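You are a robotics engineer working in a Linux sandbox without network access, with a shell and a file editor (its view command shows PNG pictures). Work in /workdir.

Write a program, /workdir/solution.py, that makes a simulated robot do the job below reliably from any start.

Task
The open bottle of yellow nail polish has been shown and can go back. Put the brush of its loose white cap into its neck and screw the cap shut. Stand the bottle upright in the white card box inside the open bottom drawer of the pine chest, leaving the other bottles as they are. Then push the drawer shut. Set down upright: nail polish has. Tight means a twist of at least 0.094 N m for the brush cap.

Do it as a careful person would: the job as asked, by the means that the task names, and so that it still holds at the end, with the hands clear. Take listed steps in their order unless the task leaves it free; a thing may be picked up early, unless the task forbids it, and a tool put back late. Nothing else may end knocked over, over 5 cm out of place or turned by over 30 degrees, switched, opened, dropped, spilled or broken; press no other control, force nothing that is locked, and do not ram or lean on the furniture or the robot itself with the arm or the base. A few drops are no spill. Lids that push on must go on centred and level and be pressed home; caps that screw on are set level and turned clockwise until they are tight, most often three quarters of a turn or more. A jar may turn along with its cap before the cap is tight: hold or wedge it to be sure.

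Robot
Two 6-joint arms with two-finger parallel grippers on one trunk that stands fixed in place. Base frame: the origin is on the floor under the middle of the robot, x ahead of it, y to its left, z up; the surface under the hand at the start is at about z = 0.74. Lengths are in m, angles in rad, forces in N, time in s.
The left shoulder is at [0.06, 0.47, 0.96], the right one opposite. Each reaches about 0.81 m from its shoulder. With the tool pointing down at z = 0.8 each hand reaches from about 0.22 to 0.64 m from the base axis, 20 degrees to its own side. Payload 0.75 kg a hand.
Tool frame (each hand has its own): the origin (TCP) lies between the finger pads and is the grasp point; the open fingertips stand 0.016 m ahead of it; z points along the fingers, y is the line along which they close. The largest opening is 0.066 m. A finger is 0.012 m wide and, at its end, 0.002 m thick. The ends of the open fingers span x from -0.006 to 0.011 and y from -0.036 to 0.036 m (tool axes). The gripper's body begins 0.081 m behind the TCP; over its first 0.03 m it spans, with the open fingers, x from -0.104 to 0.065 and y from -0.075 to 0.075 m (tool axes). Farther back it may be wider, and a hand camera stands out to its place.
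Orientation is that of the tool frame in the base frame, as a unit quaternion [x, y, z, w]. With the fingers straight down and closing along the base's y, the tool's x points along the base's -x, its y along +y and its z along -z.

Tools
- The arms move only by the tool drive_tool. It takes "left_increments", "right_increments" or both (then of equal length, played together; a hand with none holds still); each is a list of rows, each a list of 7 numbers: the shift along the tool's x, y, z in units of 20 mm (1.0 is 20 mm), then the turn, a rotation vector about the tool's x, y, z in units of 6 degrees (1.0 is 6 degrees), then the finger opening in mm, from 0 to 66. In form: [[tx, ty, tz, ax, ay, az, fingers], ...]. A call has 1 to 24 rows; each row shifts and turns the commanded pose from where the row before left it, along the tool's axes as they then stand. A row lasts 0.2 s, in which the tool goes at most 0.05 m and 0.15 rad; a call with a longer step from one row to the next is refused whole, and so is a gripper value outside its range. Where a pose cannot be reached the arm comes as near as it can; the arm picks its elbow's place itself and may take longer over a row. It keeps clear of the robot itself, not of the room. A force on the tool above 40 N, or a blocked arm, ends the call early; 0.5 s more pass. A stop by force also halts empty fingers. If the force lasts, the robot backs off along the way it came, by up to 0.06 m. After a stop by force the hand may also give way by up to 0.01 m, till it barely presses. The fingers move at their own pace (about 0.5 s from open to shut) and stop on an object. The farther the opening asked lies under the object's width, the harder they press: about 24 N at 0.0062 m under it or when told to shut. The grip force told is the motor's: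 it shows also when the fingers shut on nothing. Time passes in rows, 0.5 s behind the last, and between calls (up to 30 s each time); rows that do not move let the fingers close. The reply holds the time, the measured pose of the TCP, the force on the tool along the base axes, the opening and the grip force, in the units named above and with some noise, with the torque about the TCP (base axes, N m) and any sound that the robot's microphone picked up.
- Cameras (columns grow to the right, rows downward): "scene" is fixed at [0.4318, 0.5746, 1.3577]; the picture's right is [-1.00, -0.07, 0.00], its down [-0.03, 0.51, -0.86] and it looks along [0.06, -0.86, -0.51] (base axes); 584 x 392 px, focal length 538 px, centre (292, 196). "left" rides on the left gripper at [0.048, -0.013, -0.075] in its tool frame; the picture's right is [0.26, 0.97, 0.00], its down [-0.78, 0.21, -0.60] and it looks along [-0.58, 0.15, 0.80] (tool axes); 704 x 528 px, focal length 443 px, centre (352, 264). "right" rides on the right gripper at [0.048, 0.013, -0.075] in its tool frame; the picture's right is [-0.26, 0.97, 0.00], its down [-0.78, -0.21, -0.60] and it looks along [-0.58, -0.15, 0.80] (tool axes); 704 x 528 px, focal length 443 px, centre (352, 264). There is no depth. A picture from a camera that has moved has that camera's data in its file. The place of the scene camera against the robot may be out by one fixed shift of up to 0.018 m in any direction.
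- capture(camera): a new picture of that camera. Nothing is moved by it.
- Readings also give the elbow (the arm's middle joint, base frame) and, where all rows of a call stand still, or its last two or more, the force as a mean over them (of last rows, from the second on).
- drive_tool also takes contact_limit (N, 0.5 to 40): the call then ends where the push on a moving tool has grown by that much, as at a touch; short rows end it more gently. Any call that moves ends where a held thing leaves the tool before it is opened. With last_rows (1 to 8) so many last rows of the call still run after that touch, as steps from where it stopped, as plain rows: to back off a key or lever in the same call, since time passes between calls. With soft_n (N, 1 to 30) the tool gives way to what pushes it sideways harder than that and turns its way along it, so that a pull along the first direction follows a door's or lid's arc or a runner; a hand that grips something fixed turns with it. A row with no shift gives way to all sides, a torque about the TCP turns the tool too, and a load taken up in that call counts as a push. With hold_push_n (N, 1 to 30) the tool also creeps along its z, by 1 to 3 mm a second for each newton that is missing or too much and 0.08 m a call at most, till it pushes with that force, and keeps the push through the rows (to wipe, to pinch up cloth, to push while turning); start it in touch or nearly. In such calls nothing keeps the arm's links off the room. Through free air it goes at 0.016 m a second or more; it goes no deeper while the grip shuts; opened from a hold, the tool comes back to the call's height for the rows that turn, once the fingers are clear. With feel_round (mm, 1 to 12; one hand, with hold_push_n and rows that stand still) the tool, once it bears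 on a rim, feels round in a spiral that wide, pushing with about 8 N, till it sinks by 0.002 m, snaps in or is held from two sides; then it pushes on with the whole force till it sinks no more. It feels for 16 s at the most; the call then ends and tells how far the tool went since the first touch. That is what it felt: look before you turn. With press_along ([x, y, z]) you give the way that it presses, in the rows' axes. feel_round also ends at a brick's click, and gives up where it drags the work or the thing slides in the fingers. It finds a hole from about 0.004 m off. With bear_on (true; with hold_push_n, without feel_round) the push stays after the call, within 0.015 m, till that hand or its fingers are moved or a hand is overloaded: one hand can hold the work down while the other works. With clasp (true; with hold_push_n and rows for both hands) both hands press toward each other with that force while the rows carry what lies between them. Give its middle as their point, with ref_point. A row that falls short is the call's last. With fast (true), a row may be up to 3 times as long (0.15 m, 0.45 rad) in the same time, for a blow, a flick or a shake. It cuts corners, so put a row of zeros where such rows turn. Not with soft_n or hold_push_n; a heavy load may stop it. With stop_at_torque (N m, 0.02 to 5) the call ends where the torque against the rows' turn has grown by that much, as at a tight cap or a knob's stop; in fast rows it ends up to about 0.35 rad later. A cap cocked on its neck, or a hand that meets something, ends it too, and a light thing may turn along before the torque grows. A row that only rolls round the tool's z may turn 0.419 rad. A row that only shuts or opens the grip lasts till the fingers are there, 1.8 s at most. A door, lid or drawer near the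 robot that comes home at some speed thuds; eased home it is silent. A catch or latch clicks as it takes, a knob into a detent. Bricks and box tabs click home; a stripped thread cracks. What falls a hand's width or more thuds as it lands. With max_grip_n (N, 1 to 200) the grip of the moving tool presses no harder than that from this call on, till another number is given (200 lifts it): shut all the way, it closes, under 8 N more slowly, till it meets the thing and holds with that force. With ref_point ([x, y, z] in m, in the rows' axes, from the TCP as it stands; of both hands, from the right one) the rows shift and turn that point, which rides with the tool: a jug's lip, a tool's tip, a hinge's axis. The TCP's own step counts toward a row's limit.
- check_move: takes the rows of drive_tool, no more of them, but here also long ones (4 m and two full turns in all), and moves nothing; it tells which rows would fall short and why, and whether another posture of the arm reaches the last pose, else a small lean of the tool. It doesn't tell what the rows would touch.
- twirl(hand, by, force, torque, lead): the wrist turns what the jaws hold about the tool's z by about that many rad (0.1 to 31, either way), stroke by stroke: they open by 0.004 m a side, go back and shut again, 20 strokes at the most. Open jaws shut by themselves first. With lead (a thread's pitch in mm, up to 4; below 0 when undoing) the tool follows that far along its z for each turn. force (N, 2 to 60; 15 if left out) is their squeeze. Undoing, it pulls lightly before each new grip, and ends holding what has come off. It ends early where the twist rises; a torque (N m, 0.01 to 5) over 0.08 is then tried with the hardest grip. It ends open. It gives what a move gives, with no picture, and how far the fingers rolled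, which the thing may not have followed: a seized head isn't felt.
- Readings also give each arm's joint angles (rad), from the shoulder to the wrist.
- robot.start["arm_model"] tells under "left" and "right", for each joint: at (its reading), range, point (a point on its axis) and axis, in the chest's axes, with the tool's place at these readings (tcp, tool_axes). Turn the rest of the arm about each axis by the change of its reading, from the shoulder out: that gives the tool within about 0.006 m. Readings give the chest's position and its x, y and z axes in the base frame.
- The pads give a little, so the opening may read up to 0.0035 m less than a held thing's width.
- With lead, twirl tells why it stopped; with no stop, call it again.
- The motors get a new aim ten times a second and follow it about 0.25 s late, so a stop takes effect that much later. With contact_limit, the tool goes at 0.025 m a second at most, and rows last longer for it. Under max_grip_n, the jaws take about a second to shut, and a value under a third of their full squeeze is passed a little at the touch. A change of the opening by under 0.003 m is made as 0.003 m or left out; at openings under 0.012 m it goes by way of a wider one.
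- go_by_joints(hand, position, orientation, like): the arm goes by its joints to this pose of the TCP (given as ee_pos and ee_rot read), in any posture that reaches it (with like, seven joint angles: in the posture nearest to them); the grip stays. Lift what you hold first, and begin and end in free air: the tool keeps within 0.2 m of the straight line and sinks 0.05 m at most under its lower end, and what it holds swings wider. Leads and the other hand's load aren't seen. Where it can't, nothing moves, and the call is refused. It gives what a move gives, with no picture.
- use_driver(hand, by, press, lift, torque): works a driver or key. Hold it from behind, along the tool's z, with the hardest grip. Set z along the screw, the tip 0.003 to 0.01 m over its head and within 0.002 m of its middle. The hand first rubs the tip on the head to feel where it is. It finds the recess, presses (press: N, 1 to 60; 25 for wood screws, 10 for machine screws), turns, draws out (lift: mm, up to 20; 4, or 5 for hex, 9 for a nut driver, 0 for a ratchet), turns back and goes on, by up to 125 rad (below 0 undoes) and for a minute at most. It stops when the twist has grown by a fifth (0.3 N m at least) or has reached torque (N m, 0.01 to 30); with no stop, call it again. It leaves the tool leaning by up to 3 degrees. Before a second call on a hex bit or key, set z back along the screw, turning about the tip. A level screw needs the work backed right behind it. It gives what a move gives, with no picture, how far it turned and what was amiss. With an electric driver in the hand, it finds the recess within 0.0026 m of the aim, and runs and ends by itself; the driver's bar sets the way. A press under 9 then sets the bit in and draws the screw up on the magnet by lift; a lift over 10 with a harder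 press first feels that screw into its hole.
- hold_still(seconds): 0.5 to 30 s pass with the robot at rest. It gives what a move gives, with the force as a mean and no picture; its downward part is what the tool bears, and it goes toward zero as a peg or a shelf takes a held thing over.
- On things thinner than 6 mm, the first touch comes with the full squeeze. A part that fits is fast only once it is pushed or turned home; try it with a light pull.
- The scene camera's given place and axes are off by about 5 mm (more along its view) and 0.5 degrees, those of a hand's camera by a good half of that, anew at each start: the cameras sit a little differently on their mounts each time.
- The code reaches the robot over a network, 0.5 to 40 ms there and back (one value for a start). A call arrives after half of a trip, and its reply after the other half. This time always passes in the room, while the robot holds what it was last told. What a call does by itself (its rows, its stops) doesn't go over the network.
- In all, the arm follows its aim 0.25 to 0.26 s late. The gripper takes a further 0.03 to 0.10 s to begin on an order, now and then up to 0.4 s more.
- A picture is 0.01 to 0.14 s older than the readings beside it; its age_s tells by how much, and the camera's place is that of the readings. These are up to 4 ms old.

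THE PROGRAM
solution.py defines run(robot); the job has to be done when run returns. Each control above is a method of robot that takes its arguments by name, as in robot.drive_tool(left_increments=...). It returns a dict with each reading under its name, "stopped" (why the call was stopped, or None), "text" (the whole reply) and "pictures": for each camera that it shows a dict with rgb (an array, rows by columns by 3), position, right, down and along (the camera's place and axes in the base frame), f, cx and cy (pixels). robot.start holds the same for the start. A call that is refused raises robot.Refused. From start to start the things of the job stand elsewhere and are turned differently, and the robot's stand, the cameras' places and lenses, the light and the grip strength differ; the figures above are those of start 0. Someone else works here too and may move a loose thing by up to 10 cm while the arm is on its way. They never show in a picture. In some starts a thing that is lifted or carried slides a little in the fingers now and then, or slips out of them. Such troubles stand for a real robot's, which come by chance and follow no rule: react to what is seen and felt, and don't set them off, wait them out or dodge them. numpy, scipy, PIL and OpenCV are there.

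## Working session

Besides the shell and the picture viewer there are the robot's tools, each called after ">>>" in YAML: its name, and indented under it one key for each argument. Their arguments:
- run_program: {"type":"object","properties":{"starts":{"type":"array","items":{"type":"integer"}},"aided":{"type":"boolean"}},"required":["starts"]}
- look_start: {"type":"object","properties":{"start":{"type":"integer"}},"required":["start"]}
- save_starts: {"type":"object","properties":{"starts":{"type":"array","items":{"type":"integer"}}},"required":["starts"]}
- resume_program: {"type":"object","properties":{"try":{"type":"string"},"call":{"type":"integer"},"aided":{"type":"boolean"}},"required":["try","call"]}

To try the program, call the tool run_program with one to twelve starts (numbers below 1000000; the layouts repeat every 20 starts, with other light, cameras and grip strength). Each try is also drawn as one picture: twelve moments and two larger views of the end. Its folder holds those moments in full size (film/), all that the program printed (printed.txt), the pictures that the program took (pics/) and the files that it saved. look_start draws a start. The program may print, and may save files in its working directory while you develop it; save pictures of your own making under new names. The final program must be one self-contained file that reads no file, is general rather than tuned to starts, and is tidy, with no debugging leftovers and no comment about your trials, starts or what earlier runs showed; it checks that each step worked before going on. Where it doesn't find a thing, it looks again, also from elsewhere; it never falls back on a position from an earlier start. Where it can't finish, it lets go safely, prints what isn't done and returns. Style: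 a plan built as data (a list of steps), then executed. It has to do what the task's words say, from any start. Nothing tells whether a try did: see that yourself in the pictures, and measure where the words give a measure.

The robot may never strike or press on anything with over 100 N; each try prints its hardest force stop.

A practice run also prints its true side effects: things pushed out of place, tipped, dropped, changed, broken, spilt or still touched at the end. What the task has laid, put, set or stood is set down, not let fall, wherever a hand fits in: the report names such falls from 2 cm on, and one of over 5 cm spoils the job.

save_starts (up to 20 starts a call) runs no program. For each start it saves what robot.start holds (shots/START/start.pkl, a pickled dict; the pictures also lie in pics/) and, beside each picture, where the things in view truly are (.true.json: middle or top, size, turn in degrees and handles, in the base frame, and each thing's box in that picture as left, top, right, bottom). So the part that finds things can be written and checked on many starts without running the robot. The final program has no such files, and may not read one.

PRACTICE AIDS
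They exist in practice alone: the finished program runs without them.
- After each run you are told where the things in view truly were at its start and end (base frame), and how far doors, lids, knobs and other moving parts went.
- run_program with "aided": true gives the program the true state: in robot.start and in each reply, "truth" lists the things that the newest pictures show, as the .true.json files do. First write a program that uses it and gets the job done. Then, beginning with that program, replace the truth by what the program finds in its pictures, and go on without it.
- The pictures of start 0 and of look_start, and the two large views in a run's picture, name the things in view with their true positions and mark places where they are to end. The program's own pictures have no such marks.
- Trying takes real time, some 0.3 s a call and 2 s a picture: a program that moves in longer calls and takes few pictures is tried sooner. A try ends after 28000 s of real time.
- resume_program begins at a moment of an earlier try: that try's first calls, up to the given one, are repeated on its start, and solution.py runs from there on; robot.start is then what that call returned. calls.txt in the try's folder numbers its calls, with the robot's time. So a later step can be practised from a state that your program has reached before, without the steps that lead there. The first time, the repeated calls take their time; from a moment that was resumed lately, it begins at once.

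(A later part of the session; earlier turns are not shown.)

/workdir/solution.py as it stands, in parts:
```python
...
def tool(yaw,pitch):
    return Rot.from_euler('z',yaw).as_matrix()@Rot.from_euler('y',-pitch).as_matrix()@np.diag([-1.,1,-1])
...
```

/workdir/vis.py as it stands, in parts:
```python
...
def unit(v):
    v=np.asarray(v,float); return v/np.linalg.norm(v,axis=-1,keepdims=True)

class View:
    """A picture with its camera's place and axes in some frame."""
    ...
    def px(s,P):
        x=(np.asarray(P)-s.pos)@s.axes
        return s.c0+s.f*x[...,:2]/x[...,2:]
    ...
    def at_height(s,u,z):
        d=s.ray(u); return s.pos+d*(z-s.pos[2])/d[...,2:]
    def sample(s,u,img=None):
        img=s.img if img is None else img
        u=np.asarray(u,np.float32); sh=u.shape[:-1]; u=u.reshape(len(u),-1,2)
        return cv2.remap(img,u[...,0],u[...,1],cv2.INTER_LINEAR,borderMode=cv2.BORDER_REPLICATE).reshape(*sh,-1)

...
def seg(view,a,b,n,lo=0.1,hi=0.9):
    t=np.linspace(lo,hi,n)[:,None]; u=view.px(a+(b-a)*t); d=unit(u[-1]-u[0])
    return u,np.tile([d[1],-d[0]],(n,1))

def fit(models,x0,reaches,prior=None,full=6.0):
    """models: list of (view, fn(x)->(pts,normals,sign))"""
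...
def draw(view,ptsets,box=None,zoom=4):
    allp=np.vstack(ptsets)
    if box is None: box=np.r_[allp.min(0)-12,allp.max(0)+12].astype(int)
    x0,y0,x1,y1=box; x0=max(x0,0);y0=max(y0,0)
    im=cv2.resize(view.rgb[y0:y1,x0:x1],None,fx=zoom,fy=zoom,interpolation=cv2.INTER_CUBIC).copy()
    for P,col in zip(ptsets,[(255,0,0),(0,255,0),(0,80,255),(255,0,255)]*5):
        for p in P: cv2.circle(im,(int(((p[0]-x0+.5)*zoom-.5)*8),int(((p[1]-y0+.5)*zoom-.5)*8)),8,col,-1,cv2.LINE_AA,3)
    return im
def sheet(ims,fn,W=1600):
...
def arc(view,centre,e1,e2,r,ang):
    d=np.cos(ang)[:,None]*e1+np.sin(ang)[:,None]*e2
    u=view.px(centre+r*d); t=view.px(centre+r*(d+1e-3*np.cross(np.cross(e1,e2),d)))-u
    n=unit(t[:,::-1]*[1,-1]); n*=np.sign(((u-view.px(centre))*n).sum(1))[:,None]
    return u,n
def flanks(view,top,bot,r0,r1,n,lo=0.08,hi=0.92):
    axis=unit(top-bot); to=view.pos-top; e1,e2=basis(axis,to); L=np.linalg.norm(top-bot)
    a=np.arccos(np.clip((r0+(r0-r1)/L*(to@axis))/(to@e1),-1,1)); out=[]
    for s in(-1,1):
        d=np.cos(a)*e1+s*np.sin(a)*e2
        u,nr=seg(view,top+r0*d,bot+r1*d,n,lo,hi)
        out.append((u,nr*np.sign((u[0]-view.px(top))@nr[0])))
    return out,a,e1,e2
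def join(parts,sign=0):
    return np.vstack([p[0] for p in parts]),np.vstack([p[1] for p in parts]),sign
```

View /workdir/v/a.png

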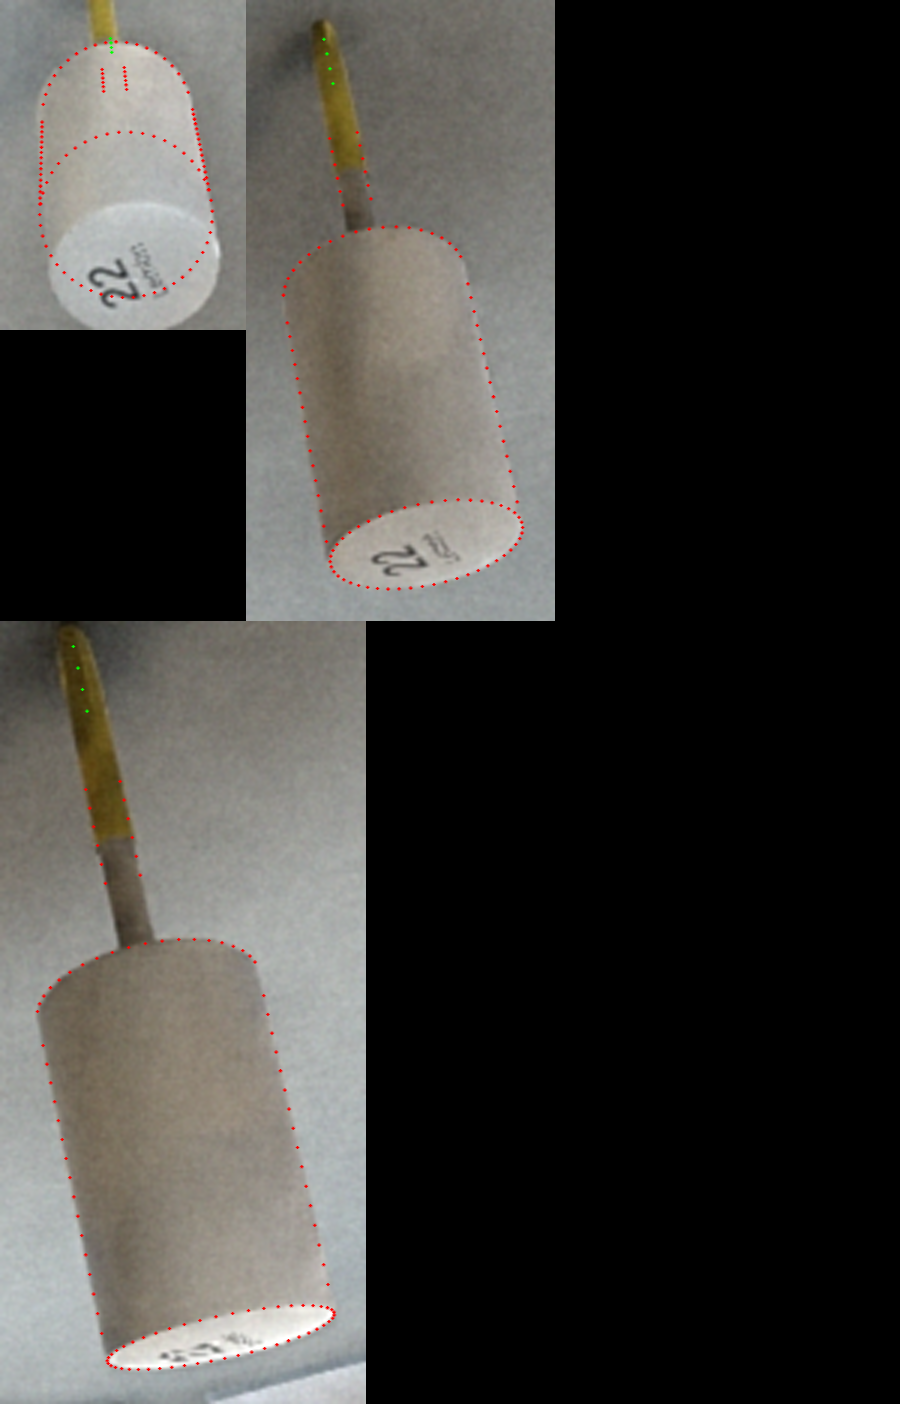

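```bash
cd /workdir; cat >> vis.py <<'E'

def slide(view,pts,nrm,sign,reach,step=2,full=6.0,blur=1.2):
    """Best shift of an outline in the picture."""
    img=cv2.GaussianBlur(view.img,(0,0),blur)
    g=np.arange(-reach,reach+0.1,step); sh=np.stack(np.meshgrid(g,g),-1).reshape(-1,1,2)
    d=view.sample(pts+1.5*nrm+sh,img)-view.sample(pts-1.5*nrm+sh,img)
    sign=np.broadcast_to(sign,len(pts))
    m=np.where(sign==0,np.sqrt((d**2).mean(2)),d.mean(2)*sign)
    sc=np.clip(m/full/1.5,0,1).mean(1); k=np.argmax(sc)
    return sh[k,0],sc[k]
E
cat > a8.py <<'E'
from vis import *
import pickle,sys
np.set_printoptions(precision=2,suppress=True,linewidth=200)
M=pickle.load(open('M.pkl','rb'))
def capm(v,x,sh):
    r0,r1,h=sh
    top=x[:3];ax=unit([x[3],x[4],1]);bot=top-ax*h
    fl,a,e1,e2=flanks(v,top,bot,r0,r1,12)
    return join(fl+[arc(v,top,e1,e2,r0,np.linspace(0,6.28,48,endpoint=False)),arc(v,bot,e1,e2,r1,np.linspace(-.9,.9,24)*a)])
ims=[]
for run,cam in(('003_start0',[44.22+3,15.62,-79.28]),('005_start8',[44.22+3,13.93,-70.14])):
  log=pickle.load(open(f'runs/{run}/log.pkl','rb'))
  for t,r in log:
    if 'taken' in r and t[0] in 'pc':
        v=View(r['pictures']['right']);v.pos*=1000
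        Rt=v.axes@M['right'].T; pt=v.pos-Rt@[48.2,12.8,-74.8]; v.pos=pt+Rt@cam
        fn=lambda x:capm(v,x,(8.92,9,28.4))
        x=np.array([330,0,798.,0,0])
        sh,sc=slide(v,*fn(x),40)
        x[:3]=v.at_height(v.px(x[:3])+sh,798)
        x,q,rr=fit([(v,fn)],x,[6,4,3,2,2])
        print(t,'%.2f'%sc,x*[1,1,1,57.3,57.3],'%.2f %.2f'%(q,rr),'dist %.0f'%np.linalg.norm(v.pos-x[:3]),pt)
        ims.append(draw(v,[fn(x)[0]],zoom=2))
sheet(ims,'v/a.png',1100)
E
python3 a8.py
```

```text
p0 1.00 [331.36  11.32 793.8   -0.88  -1.91] 0.98 0.11 dist 207 [329.91  -2.81 916.32]
p1 1.00 [328.73   7.28 795.91  -0.97  -1.97] 0.95 0.08 dist 194 [300.98  -2.38 896.2 ]
p2 1.00 [331.61   5.04 796.56  -1.11  -2.02] 0.94 0.14 dist 199 [298.   -30.45 898.39]
p3 0.96 [331.47   7.63 796.09  -1.05  -2.11] 0.83 0.20 dist 186 [298.66 -30.57 883.26]
p4 1.00 [330.77   8.76 795.14  -0.86  -1.98] 0.96 0.09 dist 177 [327.23  -1.41 886.05]
p5 1.00 [329.18   8.93 795.88  -1.    -1.86] 0.99 0.13 dist 178 [329.34  -0.48 886.25]
p6 1.00 [328.42  10.11 795.33  -1.09  -1.84] 0.98 0.13 dist 180 [330.14  -0.42 886.08]
p7 0.77 [327.44   8.66 794.13  -1.14  -1.97] 0.98 0.15 dist 138 [331.51   0.58 840.38]
p8 1.00 [328.66   7.96 796.98  -0.88  -1.75] 0.98 0.20 dist 130 [330.82  -2.01 836.39]
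p9 0.98 [328.73   6.69 797.23  -0.95  -1.96] 1.00 0.19 dist 127 [330.78  -1.6  836.4 ]
c0 0.95 [331.48  -1.99 790.05  -1.69   1.57] 0.96 0.27 dist 145 [327.04 -24.7  850.1 ]
c1 0.75 [326.75   2.54 791.49  -1.9    1.05] 0.90 0.25 dist 122 [327.7  -28.65 812.86]
c2 0.86 [325.46 -10.05 796.99  -2.4    1.95] 0.53 0.35 dist 89 [328.48 -13.4  799.09]
```

View /workdir/v/a.png

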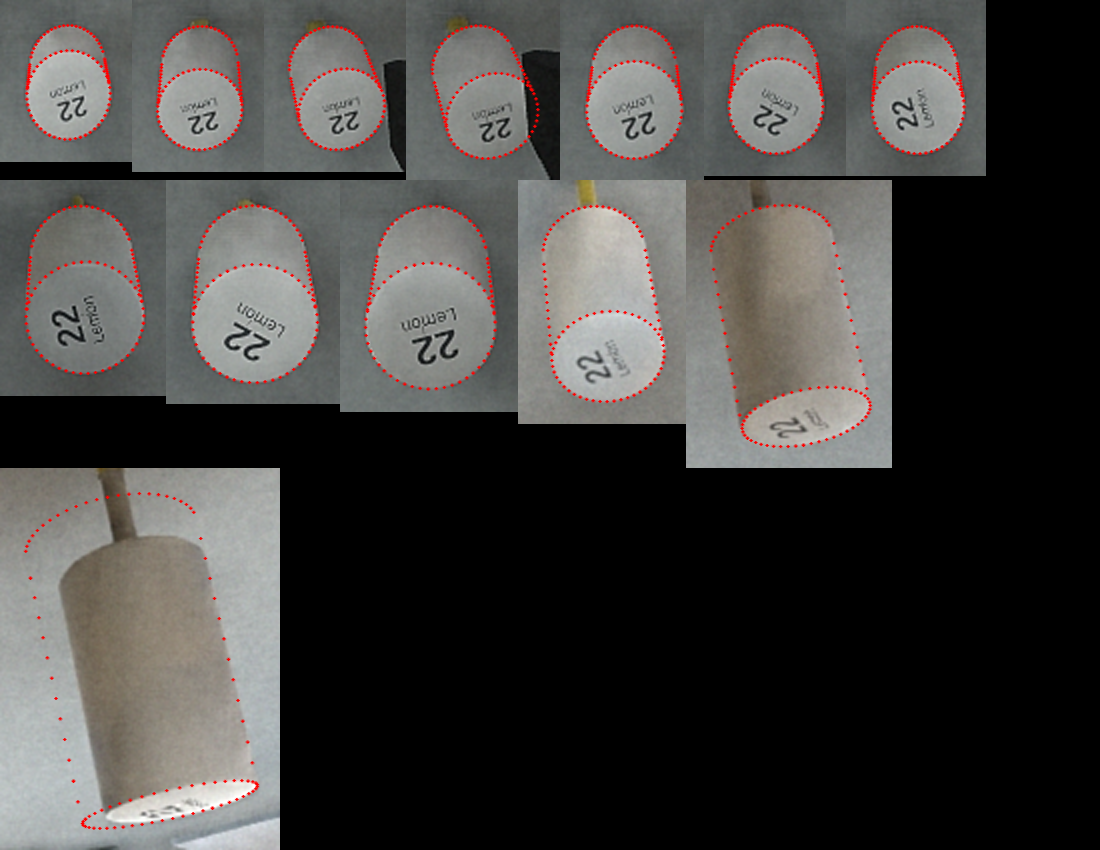

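```bash
cd /workdir; cat > a9.py <<'E'
exec(open('a8.py').read().split('ims=[]')[0])
log=pickle.load(open(f'runs/003_start0/log.pkl','rb'));D=[]
cam=np.array([44.22+3,15.62,-79.28])
for t,r in log:
    if 'taken' in r and t[0] in 'p':
        v=View(r['pictures']['right']);v.pos*=1000
        Rt=v.axes@M['right'].T; pt=v.pos-Rt@[48.2,12.8,-74.8]; v.pos=pt+Rt@cam
        fn=lambda x:capm(v,x,(8.92,9,28.4))
        x=np.array([330,0,798.,0,0])
        sh,sc=slide(v,*fn(x),40)
        x[:3]=v.at_height(v.px(x[:3])+sh,798)
        x,q,rr=fit([(v,fn)],x,[6,4,3,2,2])
        D.append((pt,Rt,x[:3]-v.pos))
def res(y,piv):
    E=Rot.from_euler('xyz',[-1.95,1.0,y[0]],degrees=True).as_matrix()
    return np.array([pt+Rt@[0,0,-piv]+y[1:4]+E@(Rt@(cam+[y[5],y[6],piv])+d*y[4])-[330,0,798] for pt,Rt,d in D]).ravel()
for piv in(0,200):
    s=least_squares(res,[0,0,0,0,1,0,0],args=(piv,));print(s.x,'scale %.4f'%s.x[4]);print(s.fun.reshape(-1,3).T)
E
python3 a9.py
```

```text
[ 4.27  3.59 -5.55  0.66  0.99  0.36 -0.09] scale 0.9861
[[ 1.07 -1.33 -0.48 -0.6   1.2   0.01 -0.08 -0.2   0.24  0.15]
 [ 1.46  0.24 -2.07  0.9   0.23 -0.59  0.12  0.08  0.05 -0.43]
 [-1.14  0.35  0.06 -0.71 -0.17  0.69  0.14 -1.6   1.06  1.33]]
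[ 4.65  6.44  1.52  0.43  0.99  0.42 -0.17] scale 0.9860
[[ 0.93 -0.91 -0.3  -0.83  1.07  0.02 -0.02 -0.28  0.24  0.08]
 [ 1.46  0.17 -2.1   1.04  0.25 -0.66  0.11  0.13  0.03 -0.43]
 [-1.2   0.58  0.25 -0.72 -0.23  0.65  0.09 -1.73  1.01  1.28]]
```

```bash
cd /workdir
cat > ctl.py <<'E'
import itertools, pickle
np.set_printoptions(precision=2,suppress=True,linewidth=200)
UP=np.array([0,0,1.])
def turn(v): return Rot.from_rotvec(v).as_matrix()
def rotvec(R): return Rot.from_matrix(R).as_rotvec()
def down(yaw=0.0,pitch=0.0): return turn([0,0,yaw])@turn([0,-pitch,0])@np.diag([-1.,1,-1])
JOINTS=[0,1,3,4,5,6]
LOG=[]
class Chain:
    def __init__(s,start,h):
        m=start['arm_model'][h]; o=np.array(start['chest position'])*1000
        s.q0=np.array(m['at'])[JOINTS]; s.pt=np.array(m['point'])[JOINTS]*1000+o; s.ax=unit(np.array(m['axis'])[JOINTS])
        s.lo,s.hi=np.array(m['range'])[JOINTS].T
        s.p0=np.array(m['tcp'])*1000+o; s.R0=Rot.from_matrix(np.array(m['tool_axes']).T).as_matrix()
    def fk(s,q):
        R=np.eye(3);t=np.zeros(3);A=[];P=[]
        for i in range(6):
            A.append(R@s.ax[i]);P.append(R@s.pt[i]+t)
            r=turn(s.ax[i]*(q[i]-s.q0[i])); t=R@(s.pt[i]-r@s.pt[i])+t;R=R@r
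        p=R@s.p0+t;A=np.array(A)
        return p,R@s.R0,np.vstack([np.cross(A,p-np.array(P)).T,A.T])
    def ik(s,p,R,q):
        q=np.array(q,float);w=np.array([1,1,1,200,200,200.])
        for i in range(40):
            pp,RR,J=s.fk(q); e=np.r_[p-pp,rotvec(R@RR.T)]*w
            if np.abs(e).max()<0.01: break
            J=J*w[:,None]; d=np.linalg.solve(J.T@J+np.eye(6),J.T@e)
            q=np.clip(q+d*min(1,0.3/np.abs(d).max()),s.lo,s.hi)
        return q,np.linalg.norm(e)
class Arm:
    PLAY=np.array([[2,2],[14,6],[5,8],[4,4],[6,3],[6,6]])*1e-3
    COST=np.array([.15,.5,.25,.2,.15,.2])**2
    def __init__(s,robot,h):
        s.robot=robot;s.h=h;s.chain=Chain(robot.start,h);s.E=np.eye(3)
        s.note(robot.start);s.aim=(s.p,s.Rr);s.grip=s.width
        v=View(robot.start['pictures'][h]); s.M=s.chain.R0.T@v.axes; s.cam=s.Rr.T@(v.pos*1000-s.p)
    def note(s,r):
        h=s.h;s.reply=r
        s.p=np.array(r[h+'_ee_pos'])*1000;s.Rr=Rot.from_quat(r[h+'_ee_rot']).as_matrix()
        s.q=np.array(r[h+'_joint angles'])[JOINTS];s.width=r[h+'_grip_width']*1000;s.force=np.array(r[h+'_ft_force']);s.torque=np.array(r[h+'_torque'])
        return r
    @property
    def R(s): return s.E@s.Rr
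    def rows(s,p,R,step=25,ang=0.12):
        p0,R0=s.aim;rv=rotvec(R0.T@R)
        n=int(max(1,np.ceil(np.linalg.norm(p-p0)/step),np.ceil(np.linalg.norm(rv)/ang)))
        return [[*((R0@turn(rv*i/n)).T@(p-p0)/n/20).tolist(),*(np.degrees(rv/n)/6).tolist(),float(s.grip)] for i in range(n)]
    def drive(s,p,R,step=25,ang=0.12,still=0,**kw):
        rows=s.rows(p,R,step,ang)+[[0]*6+[float(s.grip)]]*still
        for i in range(0,len(rows),24):
            r=s.note(s.robot.drive_tool(**{s.h+'_increments':rows[i:i+24]},**kw))
            if r['stopped']:
                print('STOP',r['stopped']);s.aim=(s.p,s.Rr);return r['stopped']
        s.aim=(np.array(p,float),R)
    def go(s,p,R,**kw): return s.drive(np.array(p,float),s.E.T@R,**kw)
    def fingers(s,w,still=3,**kw):
        s.grip=w;return s.drive(*s.aim,still=still,**kw)
    def wait(s,t=0.5): return s.note(s.robot.hold_still(seconds=t))
    def settle(s,p,R,tol=0.5,ztol=1.5,atol=0.6,tries=12,verbose=False):
        R=s.E.T@R;w=np.array([1/tol,1/tol,1/ztol,57.3/atol,57.3/atol,57.3/atol/3])*0.5
        asked=np.zeros(6);before=s.q
        for it in range(tries+1):
            e=np.r_[p-s.p,rotvec(R@s.Rr.T)];ew=e*w*2
            if verbose: print('   s',it,e[:3],np.degrees(e[3:]))
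            ok=max(np.hypot(*ew[:2]),abs(ew[2]),np.hypot(*ew[3:5]),abs(ew[5]))<1
            if ok or it==tries: break
            q,_=s.chain.ik(s.p,s.Rr,s.q);qa,_=s.chain.ik(*s.aim,q);J=s.chain.fk(q)[2]*w[:,None]
            best=None
            for use in itertools.product([False,True],repeat=6):
                use=np.array(use)
                if not use.any(): continue
                d=np.zeros(6);d[use]=np.linalg.lstsq(J[:,use],e*w,rcond=1e-4)[0]
                c=((J@d-e*w)**2).sum()+s.COST[use].sum()
                if best is None or c<best[0]: best=(c,d)
            d=best[1];sg=np.sign(d);lag=qa-q
            stuck=(sg==np.sign(asked))&(abs(q-before)<0.3*abs(asked))
            play=np.where(sg>0,s.PLAY[:,1],s.PLAY[:,0])
            lag=np.where(sg==0,0.8*lag,sg*(np.maximum(sg*lag,play)+stuck*0.25*play))
            if verbose: print('       d',d*1000,'lag',lag*1000)
            asked,before=d,q
            if s.drive(*s.chain.fk(q+d+lag)[:2],still=1): return False
        print('  settle',it,ok,e[:3],np.degrees(e[3:]))
        return ok
    def look(s,tag=''):
        s.wait();r=s.robot.capture(camera=s.h);pic=r['pictures'][s.h]
        v=View(pic);v.axes=s.E@v.axes;v.tool=v.axes@s.M.T;v.tcp=s.p;v.pos=s.p+v.tool@s.cam;v.width=s.width;v.truth=r.get('truth')
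        LOG.append(dict(tag=tag,hand=s.h,pic=pic,pos=v.pos,axes=v.axes,tool=v.tool,tcp=s.p,E=s.E,truth=v.truth,width=s.width,q=s.q,cam=s.cam))
        return v
def finger_outline(view,w):
    out=[]
    for s in(-1,1):
        A=np.array([8.2,s*w/2,16]);B=np.array([-1.65,s*w/2,16]);C=A+[0,s*1.83,0]
        for a,b,n in((C+[3.91,s*8.61,-20],C,14),(A,B,12),(B,B+[-7.07,s*1.91,-20],14)):
            u,nr=seg(view,a,b,n);out.append((u,nr*-s))
    return join(out,1)
def calibrate(arm):
    v=arm.look('cal');v.axes=arm.M
    def fn(x):
        v.pos=x;return finger_outline(v,arm.width)
    x,q,r=fit([(v,fn)],arm.cam,[30,20,10,5,3,2]);print('cal',arm.h,x,q,r);arm.cam=x
CAP=(8.8,8.87,28.0)
def cap_outline(v,x):
    r0,r1,h=CAP
    top=x[:3];ax=unit([x[3],x[4],1]);bot=top-ax*h
    fl,a,e1,e2=flanks(v,top,bot,r0,r1,12)
    return join(fl+[arc(v,top,e1,e2,r0,np.linspace(0,6.28,48,endpoint=False)),arc(v,bot,e1,e2,r1,np.linspace(-.9,.9,24)*a)])
def fit_cap(v,top,reach):
    fn=lambda x:cap_outline(v,x)
    x=np.r_[top,0,0];sh,sc=slide(v,*fn(x),reach)
    x[:3]=v.at_height(v.px(x[:3])+sh,top[2])
    x,q,rr=fit([(v,fn)],x,[6,4,3,2,2])
    print('cap',x*[1,1,1,57.3,57.3],'%.2f %.2f %.2f'%(sc,q,rr),'rel',v.tool.T@(x[:3]-v.tcp))
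    return x[:3],unit([x[3],x[4],1]),q
def level(arm,top,axis):
    r=turn(np.cross(axis,UP));arm.E=r@arm.E
    return arm.p+r@(top-arm.p)
def truth(T,name):
    o=[o for o in T or [] if o['name']==name and 'centre' in o and o['centre'][0]<450e-3 and o['centre'][1]<0.3 and o['centre'][1]>-0.3]
    return o[0] if o else None
def tr(T): 
    return [(o['centre'],o['yaw'],o['tilt']) for o in(truth(T,'nail polish bottle'),truth(T,'brush cap')) if o]
E
cat > e4.py <<'E'
def run(robot):
    L=Arm(robot,'left');R=Arm(robot,'right');T=robot.start['truth']
    b=np.array(truth(T,'nail polish bottle')['centre'])*1000;c=np.array(truth(T,'brush cap')['centre'])*1000+[0,0,29]
    try:
        L.go([280,300,980],down(0.6))
        R.go([300,-150,1000],down(0));calibrate(R)
        D=down(0);top=c
        R.go(top+[-15,0,70],D)
        top,ax,q=fit_cap(R.look('c0'),top,40);top=level(R,top,ax)
        for h in(30,5,-8):
            R.go(top+[0,0,h],D,step=8);R.settle(top+[0,0,h],D,verbose=h==5)
            top,ax,q=fit_cap(R.look(f'c{h}'),top,10);top=level(R,top,ax)
        print('E',np.degrees(rotvec(R.E)))
        R.settle(top+[0,0,-8],D)
        R.fingers(26);v=R.look('c26');fit_cap(v,top,10)
        R.fingers(0,still=8,max_grip_n=15);v=R.look('cshut');print(R.width,R.reply['right_grasp_force'],tr(v.truth));fit_cap(v,top,10)
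        off=top-c;g=R.p.copy()
        R.go(g+[0,0,85],D,step=10);v=R.look('lift');print(tr(v.truth))
        for k,(dx,h) in enumerate(((-15,75),(0,75),(0,62),(0,55))):
            t=np.r_[b[:2]+off[:2]+[dx,0],g[2]+h];R.go(t,D,step=10);R.settle(t,D);v=R.look(f'b{k}');print(tr(v.truth))
    finally:
        pickle.dump(LOG,open('log.pkl','wb'))
E
cat vis.py ctl.py e4.py > solution.py
```

```text
(no output)
```

>>> run_program:
  starts: [8]
  aided: true

```text
start 8: the program ran to its end; ended at 84 s after 90 calls; force stops 0; side effects: polish lemon/cap is still touched; picture: runs/006_start8/film.png
truly, at the start (base frame, m): nail polish bottle middle [0.378, -0.119, 0.765], turned -52.0 degrees; white card box top [0.535, -0.202, 0.802], turned -93.0 degrees; bottom drawer middle [0.643, -0.248, 0.831], slid to 0.253 (shut 0.0, open 0.27); brush cap middle [0.33, 0.0, 0.769], turned -90.0 degrees; swatch plate middle [0.45, 0.04, 0.745], turned -90.0 degrees; brush cap middle [0.517, -0.279, 0.84], turned -94.0 degrees; brush cap middle [0.552, -0.125, 0.84], turned -94.0 degrees; brush cap middle [0.545, -0.271, 0.84], turned -94.0 degrees; nail polish bottle middle [0.517, -0.279, 0.827], turned -94.0 degrees; nail polish bottle middle [0.552, -0.125, 0.827], turned -94.0 degrees; buffing block middle [0.53, 0.04, 0.752], turned -86.0 degrees; brush cap middle [0.545, -0.362, 0.836], turned -60.0 degrees; nail polish bottle middle [0.545, -0.271, 0.827], turned -94.0 degrees; card box middle [0.535, -0.202, 0.818], turned -93.0 degrees; brush cap middle [0.616, -0.122, 0.843], turned -70.0 degrees; brush cap middle [0.592, -0.266, 0.843], turned -98.0 degrees
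truly, at the end (base frame, m): nail polish bottle middle [0.378, -0.119, 0.765], turned -52.0 degrees; white card box top [0.535, -0.202, 0.802], turned -93.0 degrees; bottom drawer middle [0.643, -0.248, 0.831], slid to 0.253 (shut 0.0, open 0.27); brush cap middle [0.381, -0.119, 0.822], turned -90.0 degrees; brush cap middle [0.552, -0.125, 0.84], turned -94.0 degrees; nail polish bottle middle [0.552, -0.125, 0.827], turned -94.0 degrees; card box middle [0.535, -0.202, 0.818], turned -93.0 degrees; swatch plate middle [0.45, 0.04, 0.745], turned -90.0 degrees; brush cap middle [0.517, -0.279, 0.84], turned -94.0 degrees; nail polish bottle middle [0.517, -0.279, 0.827], turned -94.0 degrees; brush cap middle [0.545, -0.271, 0.84], turned -94.0 degrees; nail polish bottle middle [0.545, -0.271, 0.827], turned -94.0 degrees; brush cap middle [0.601, -0.153, 0.843], turned -105.0 degrees; nail polish bottle middle [0.601, -0.153, 0.824], turned -105.0 degrees; brush cap middle [0.595, -0.211, 0.843], turned -80.0 degrees; nail polish bottle middle [0.595, -0.211, 0.824], turned -80.0 degrees
truly, parts that move: bottom drawer slides from 0 (shut) to 270 (open) mm: 253 at the start, 253 to 253 on the way, 253 at the end
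   0.    0.   -1.32  0.  ] lag [-4.2  -0.92 -3.69  7.79 -6.   -4.18]
   s 3 [-0.98 -2.3  -0.49] [-0.36  0.4   0.22]
       d [-0.49  0.    0.    0.   12.24  0.  ] lag [-4.2  -1.25  1.34  5.05  3.   -2.26]
   s 4 [-0.98  1.2  -0.19] [0.44 0.06 0.46]
       d [ 0.    0.    0.    7.5  -3.01  0.  ] lag [-1.69 -1.47  0.89  6.73 -6.   -3.27]
   s 5 [-0.98 -0.2  -0.49] [ 0.09 -0.05  0.46]
       d [1.38 0.   2.06 0.   0.   0.  ] lag [ 2.   -1.91  8.    7.41 -5.5  -0.87]
   s 6 [-1.08 -0.9  -0.19] [-0.14  0.18  0.45]
       d [0.93 0.   0.   0.   6.47 0.  ] lag [ 2.36 -0.51  5.25  7.24  3.   -2.08]
   s 7 [1.02 1.3  0.61] [ 0.55 -0.4   0.46]
       d [-0.46  0.    0.    0.   -8.38  0.  ] lag [-2.   -1.88  4.57  3.32 -6.   -0.92]
   s 8 [0.02 0.8  0.41] [ 0.66 -0.17  0.46]
       d [ 0.69  0.    0.    0.   -3.92  0.  ] lag [  2.    -4.08   9.22   6.4  -17.93  -2.35]
   s 9 [-0.88 -0.6   0.61] [0.32 0.06 0.45]
       d [0.   0.   0.   2.57 4.3  0.  ] lag [ 2.13 -4.19  8.74  7.02  3.   -2.15]
   s 10 [0.52 0.3  0.61] [ 0.78 -0.28  0.46]
       d [ -0.63 -10.51  18.03   0.   -21.86   0.  ] lag [ -2.   -14.    12.65   6.46  -6.    -1.9 ]
   s 11 [ 0.52 -0.    2.51] [ 0.44 -0.17  0.46]
       d [-0.86 -9.41  9.3   0.   -8.    0.  ] lag [ -2.96 -27.    22.08   4.26 -14.06  -1.3 ]
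   s 12 [1.12 2.8  7.91] [ 0.66 -0.05  0.46]
  settle 12 False [1.12 2.8  7.91] [ 0.66 -0.05  0.46]
cap [333.63  -3.36 794.02  -0.16  -0.34] 0.86 0.81 0.36 rel [-0.71  2.6  -3.55]
  settle 2 True [-0.26  0.36  0.7 ] [0.32 0.12 0.12]
cap [333.98  -3.49 794.16   0.16   0.17] 0.93 0.82 0.30 rel [-0.19  0.36 -9.16]
E [1.8  0.64 0.  ]
  settle 0 True [0.16 0.38 1.16] [0.15 0.17 0.11]
cap [334.02  -3.13 794.41   0.3   -0.02] 0.90 0.84 0.32 rel [ -1.2    1.33 -10.52]
16.9 13.8 [([0.378, -0.119, 0.765], -52.0, 0), ([0.33, -0.003, 0.769], -90.0, 1)]
cap [334.07  -6.49 794.32   0.41  -1.13] 0.80 0.87 0.32 rel [ -1.82  -1.09 -10.82]
[([0.378, -0.119, 0.765], -52.0, 0), ([0.328, -0.008, 0.831], -90.0, 1)]
  settle 6 True [-0.34 -0.22 -0.6 ] [-0.08  0.05 -0.  ]
[([0.378, -0.119, 0.765], -52.0, 0), ([0.366, -0.12, 0.844], -90.0, 2)]
  settle 7 True [-0.14  0.18  0.3 ] [ 0.03 -0.06 -0.  ]
[([0.378, -0.119, 0.765], -52.0, 0), ([0.381, -0.12, 0.843], -90.0, 2)]
  settle 2 True [0.06 0.28 0.5 ] [-0.43  0.05 -0.01]
[([0.378, -0.119, 0.765], -52.0, 0), ([0.38, -0.12, 0.829], -90.0, 2)]
  settle 12 False [-0.44 -0.82  0.6 ] [-0.31  0.39 -0.24]
[([0.378, -0.119, 0.765], -52.0, 0), ([0.381, -0.119, 0.822], -90.0, 2)]
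```

```bash
cd /workdir; head -c 1800 runs/006_start8/printed.txt; cat > show.py <<'E'
import sys,pickle
from vis import *
run=sys.argv[1];box=list(map(int,sys.argv[2].split(',')));z=float(sys.argv[3]);tags=sys.argv[4:]
L=pickle.load(open(f'runs/{run}/log.pkl','rb'));ims=[]
for e in L:
    if not tags or any(e['tag'].startswith(t) for t in tags):
        im=cv2.resize(e['pic']['rgb'][box[1]:box[3],box[0]:box[2]],None,fx=z,fy=z,interpolation=cv2.INTER_CUBIC if z>1 else cv2.INTER_AREA).copy()
        cv2.putText(im,e['tag'],(3,14),0,0.5,(255,0,0),1);ims.append(im)
sheet(ims,'v/a.png')
E
python3 show.py 006_start8 250,20,450,320 1.6 c5 c-8 c26 cshut lift b
```

```text
cal right [ 47.55  13.97 -70.06] 1.0 0.24232113018564516
cap [335.38  -4.53 792.99  -0.83   1.74] 0.95 0.94 0.11 rel [-18.21  -4.38  74.84]
  settle 12 False [ 0.8   0.44 -0.68] [ 0.77 -0.25  0.47]
cap [333.92  -3.22 793.41   0.2    0.23] 0.89 0.81 0.23 rel [-0.36 -0.22 29.89]
   s 0 [-1.78 -3.1  -5.99] [-0.02  0.52  0.22]
       d [ -2.55   0.    21.45   7.25 -14.97   0.  ] lag [ -2.74  -1.15  24.11   7.75 -18.14  -7.  ]
   s 1 [1.32 2.   4.51] [0.21 0.06 0.22]
       d [  0.     0.   -16.34   0.    13.77   0.  ] lag [-3.01  0.24 -5.    8.09  3.   -3.87]
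   s 2 [ 0.52 -0.    0.61] [0.21 0.17 0.22]
       d [-0.84  0.    0.    0.   -1.32  0.  ] lag [-4.2  -0.92 -3.69  7.79 -6.   -4.18]
   s 3 [-0.98 -2.3  -0.49] [-0.36  0.4   0.22]
       d [-0.49  0.    0.    0.   12.24  0.  ] lag [-4.2  -1.25  1.34  5.05  3.   -2.26]
   s 4 [-0.98  1.2  -0.19] [0.44 0.06 0.46]
       d [ 0.    0.    0.    7.5  -3.01  0.  ] lag [-1.69 -1.47  0.89  6.73 -6.   -3.27]
   s 5 [-0.98 -0.2  -0.49] [ 0.09 -0.05  0.46]
       d [1.38 0.   2.06 0.   0.   0.  ] lag [ 2.   -1.91  8.    7.41 -5.5  -0.87]
   s 6 [-1.08 -0.9  -0.19] [-0.14  0.18  0.45]
       d [0.93 0.   0.   0.   6.47 0.  ] lag [ 2.36 -0.51  5.25  7.24  3.   -2.08]
   s 7 [1.02 1.3  0.61] [ 0.55 -0.4   0.46]
       d [-0.46  0.    0.    0.   -8.38  0.  ] lag [-2.   -1.88  4.57  3.32 -6.   -0.92]
   s 8 [0.02 0.8  0.41] [ 0.66 -0.17  0.46]
       d [ 0.69  0.    0.    0.   -3.92  0.  ] lag [  2.    -4.08   9.22   6.4  -17.93  -2.35]
   s 9 [-0.88 -0.6   0.61] [0.32 0.06 0.45]
       d [0.   0.   0.   2.57 4.3  0.  ] lag [ 2.13 -4.19  8.74  7.02  3.   -2.15]
   s 10 [0.52 0.3  0.61] [ 0.78 -0.28  0.46]
       d [ -0.63 -10.51  18.03   0.   -21.86   0.  ] lag [ -2.   -14.    12.65   6.46  -6.    -1.9 ]
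   s 11 [ 0.52 -0.    2.51] [ 0
```

View /workdir/v/a.png

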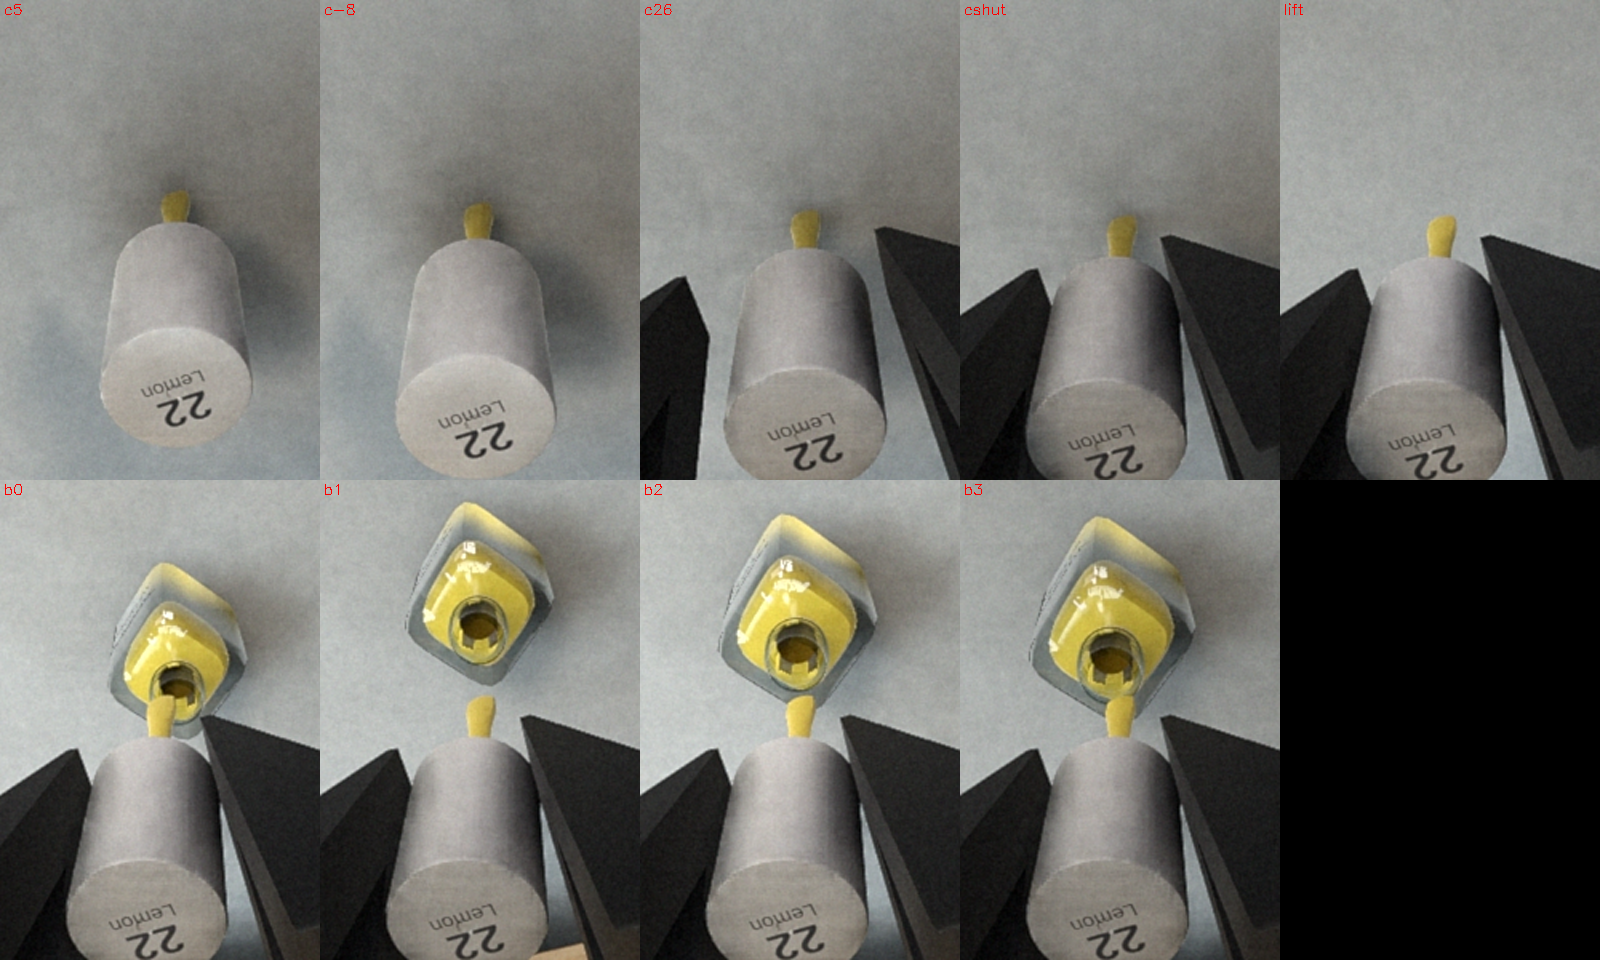

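```bash
cd /workdir
sed -i 's/^CAP=.*/CAP=(8.42,8.5,26.8)/' ctl.py
cat > e5.py <<'E'
def run(robot):
    L=Arm(robot,'left');R=Arm(robot,'right')
    L.go([280,300,980],down(0.6))
    R.go([320,-50,900],down(0));R.go([320,-50,860],down(0))
    D=[]
    def rec(tag):
        q,_=R.chain.ik(R.p,R.Rr,R.q);qa,_=R.chain.ik(*R.aim,q);D.append((tag,R.reply['clock'],R.p,R.q,q,qa,R.force,R.torque))
    def hold(tag,n,t):
        for i in range(n): R.wait(t);rec(tag)
    rec('a');hold('a',8,4)
    q0,_=R.chain.ik(*R.aim,R.q)
    for j in(0,2,4):
        for d in {0:(2,-2,5,0),2:(5,-5,12,0),4:(4,-4,8,0)}[j]:
            q=q0.copy();q[j]+=d/1000
            R.drive(*R.chain.fk(q)[:2]);rec(f'j{j} {d}');hold(f'j{j} {d}',3,2)
    pickle.dump(D,open('D.pkl','wb'))
E
cat vis.py ctl.py e5.py > solution.py
```

```text
(no output)
```

>>> run_program:
  starts: [8]
  aided: true

```text
start 8: the program ran to its end; ended at 142 s after 59 calls; force stops 0; side effects: none; picture: runs/007_start8/film.png
truly, at the start (base frame, m): nail polish bottle middle [0.378, -0.119, 0.765], turned -52.0 degrees; white card box top [0.535, -0.202, 0.802], turned -93.0 degrees; bottom drawer middle [0.643, -0.248, 0.831], slid to 0.253 (shut 0.0, open 0.27); brush cap middle [0.33, 0.0, 0.769], turned -90.0 degrees; swatch plate middle [0.45, 0.04, 0.745], turned -90.0 degrees; brush cap middle [0.517, -0.279, 0.84], turned -94.0 degrees; brush cap middle [0.552, -0.125, 0.84], turned -94.0 degrees; brush cap middle [0.545, -0.271, 0.84], turned -94.0 degrees; nail polish bottle middle [0.517, -0.279, 0.827], turned -94.0 degrees; nail polish bottle middle [0.552, -0.125, 0.827], turned -94.0 degrees; buffing block middle [0.53, 0.04, 0.752], turned -86.0 degrees; brush cap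 middle [0.545, -0.362, 0.836], turned -60.0 degrees; nail polish bottle middle [0.545, -0.271, 0.827], turned -94.0 degrees; card box middle [0.535, -0.202, 0.818], turned -93.0 degrees; brush cap middle [0.616, -0.122, 0.843], turned -70.0 degrees; brush cap middle [0.592, -0.266, 0.843], turned -98.0 degrees
truly, at the end (base frame, m): nail polish bottle middle [0.378, -0.119, 0.765], turned -52.0 degrees; white card box top [0.535, -0.202, 0.802], turned -93.0 degrees; bottom drawer middle [0.643, -0.248, 0.831], slid to 0.253 (shut 0.0, open 0.27); brush cap middle [0.33, 0.0, 0.769], turned -90.0 degrees; swatch plate middle [0.45, 0.04, 0.745], turned -90.0 degrees; brush cap middle [0.552, -0.125, 0.84], turned -94.0 degrees; nail polish bottle middle [0.552, -0.125, 0.827], turned -94.0 degrees; buffing block middle [0.53, 0.04, 0.752], turned -86.0 degrees; card box middle [0.535, -0.202, 0.818], turned -93.0 degrees; brush cap middle [0.46, 0.42, 0.779], turned -90.0 degrees; brush cap middle [0.49, 0.365, 0.779], turned -90.0 degrees; brush cap middle [0.601, -0.153, 0.843], turned -105.0 degrees; nail polish bottle middle [0.601, -0.153, 0.824], turned -105.0 degrees; brush cap middle [0.517, -0.279, 0.84], turned -94.0 degrees; brush cap middle [0.616, -0.122, 0.843], turned -70.0 degrees; nail polish bottle middle [0.517, -0.279, 0.827], turned -94.0 degrees
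truly, parts that move: bottom drawer slides from 0 (shut) to 270 (open) mm: 253 at the start, 253 to 253 on the way, 253 at the end
```

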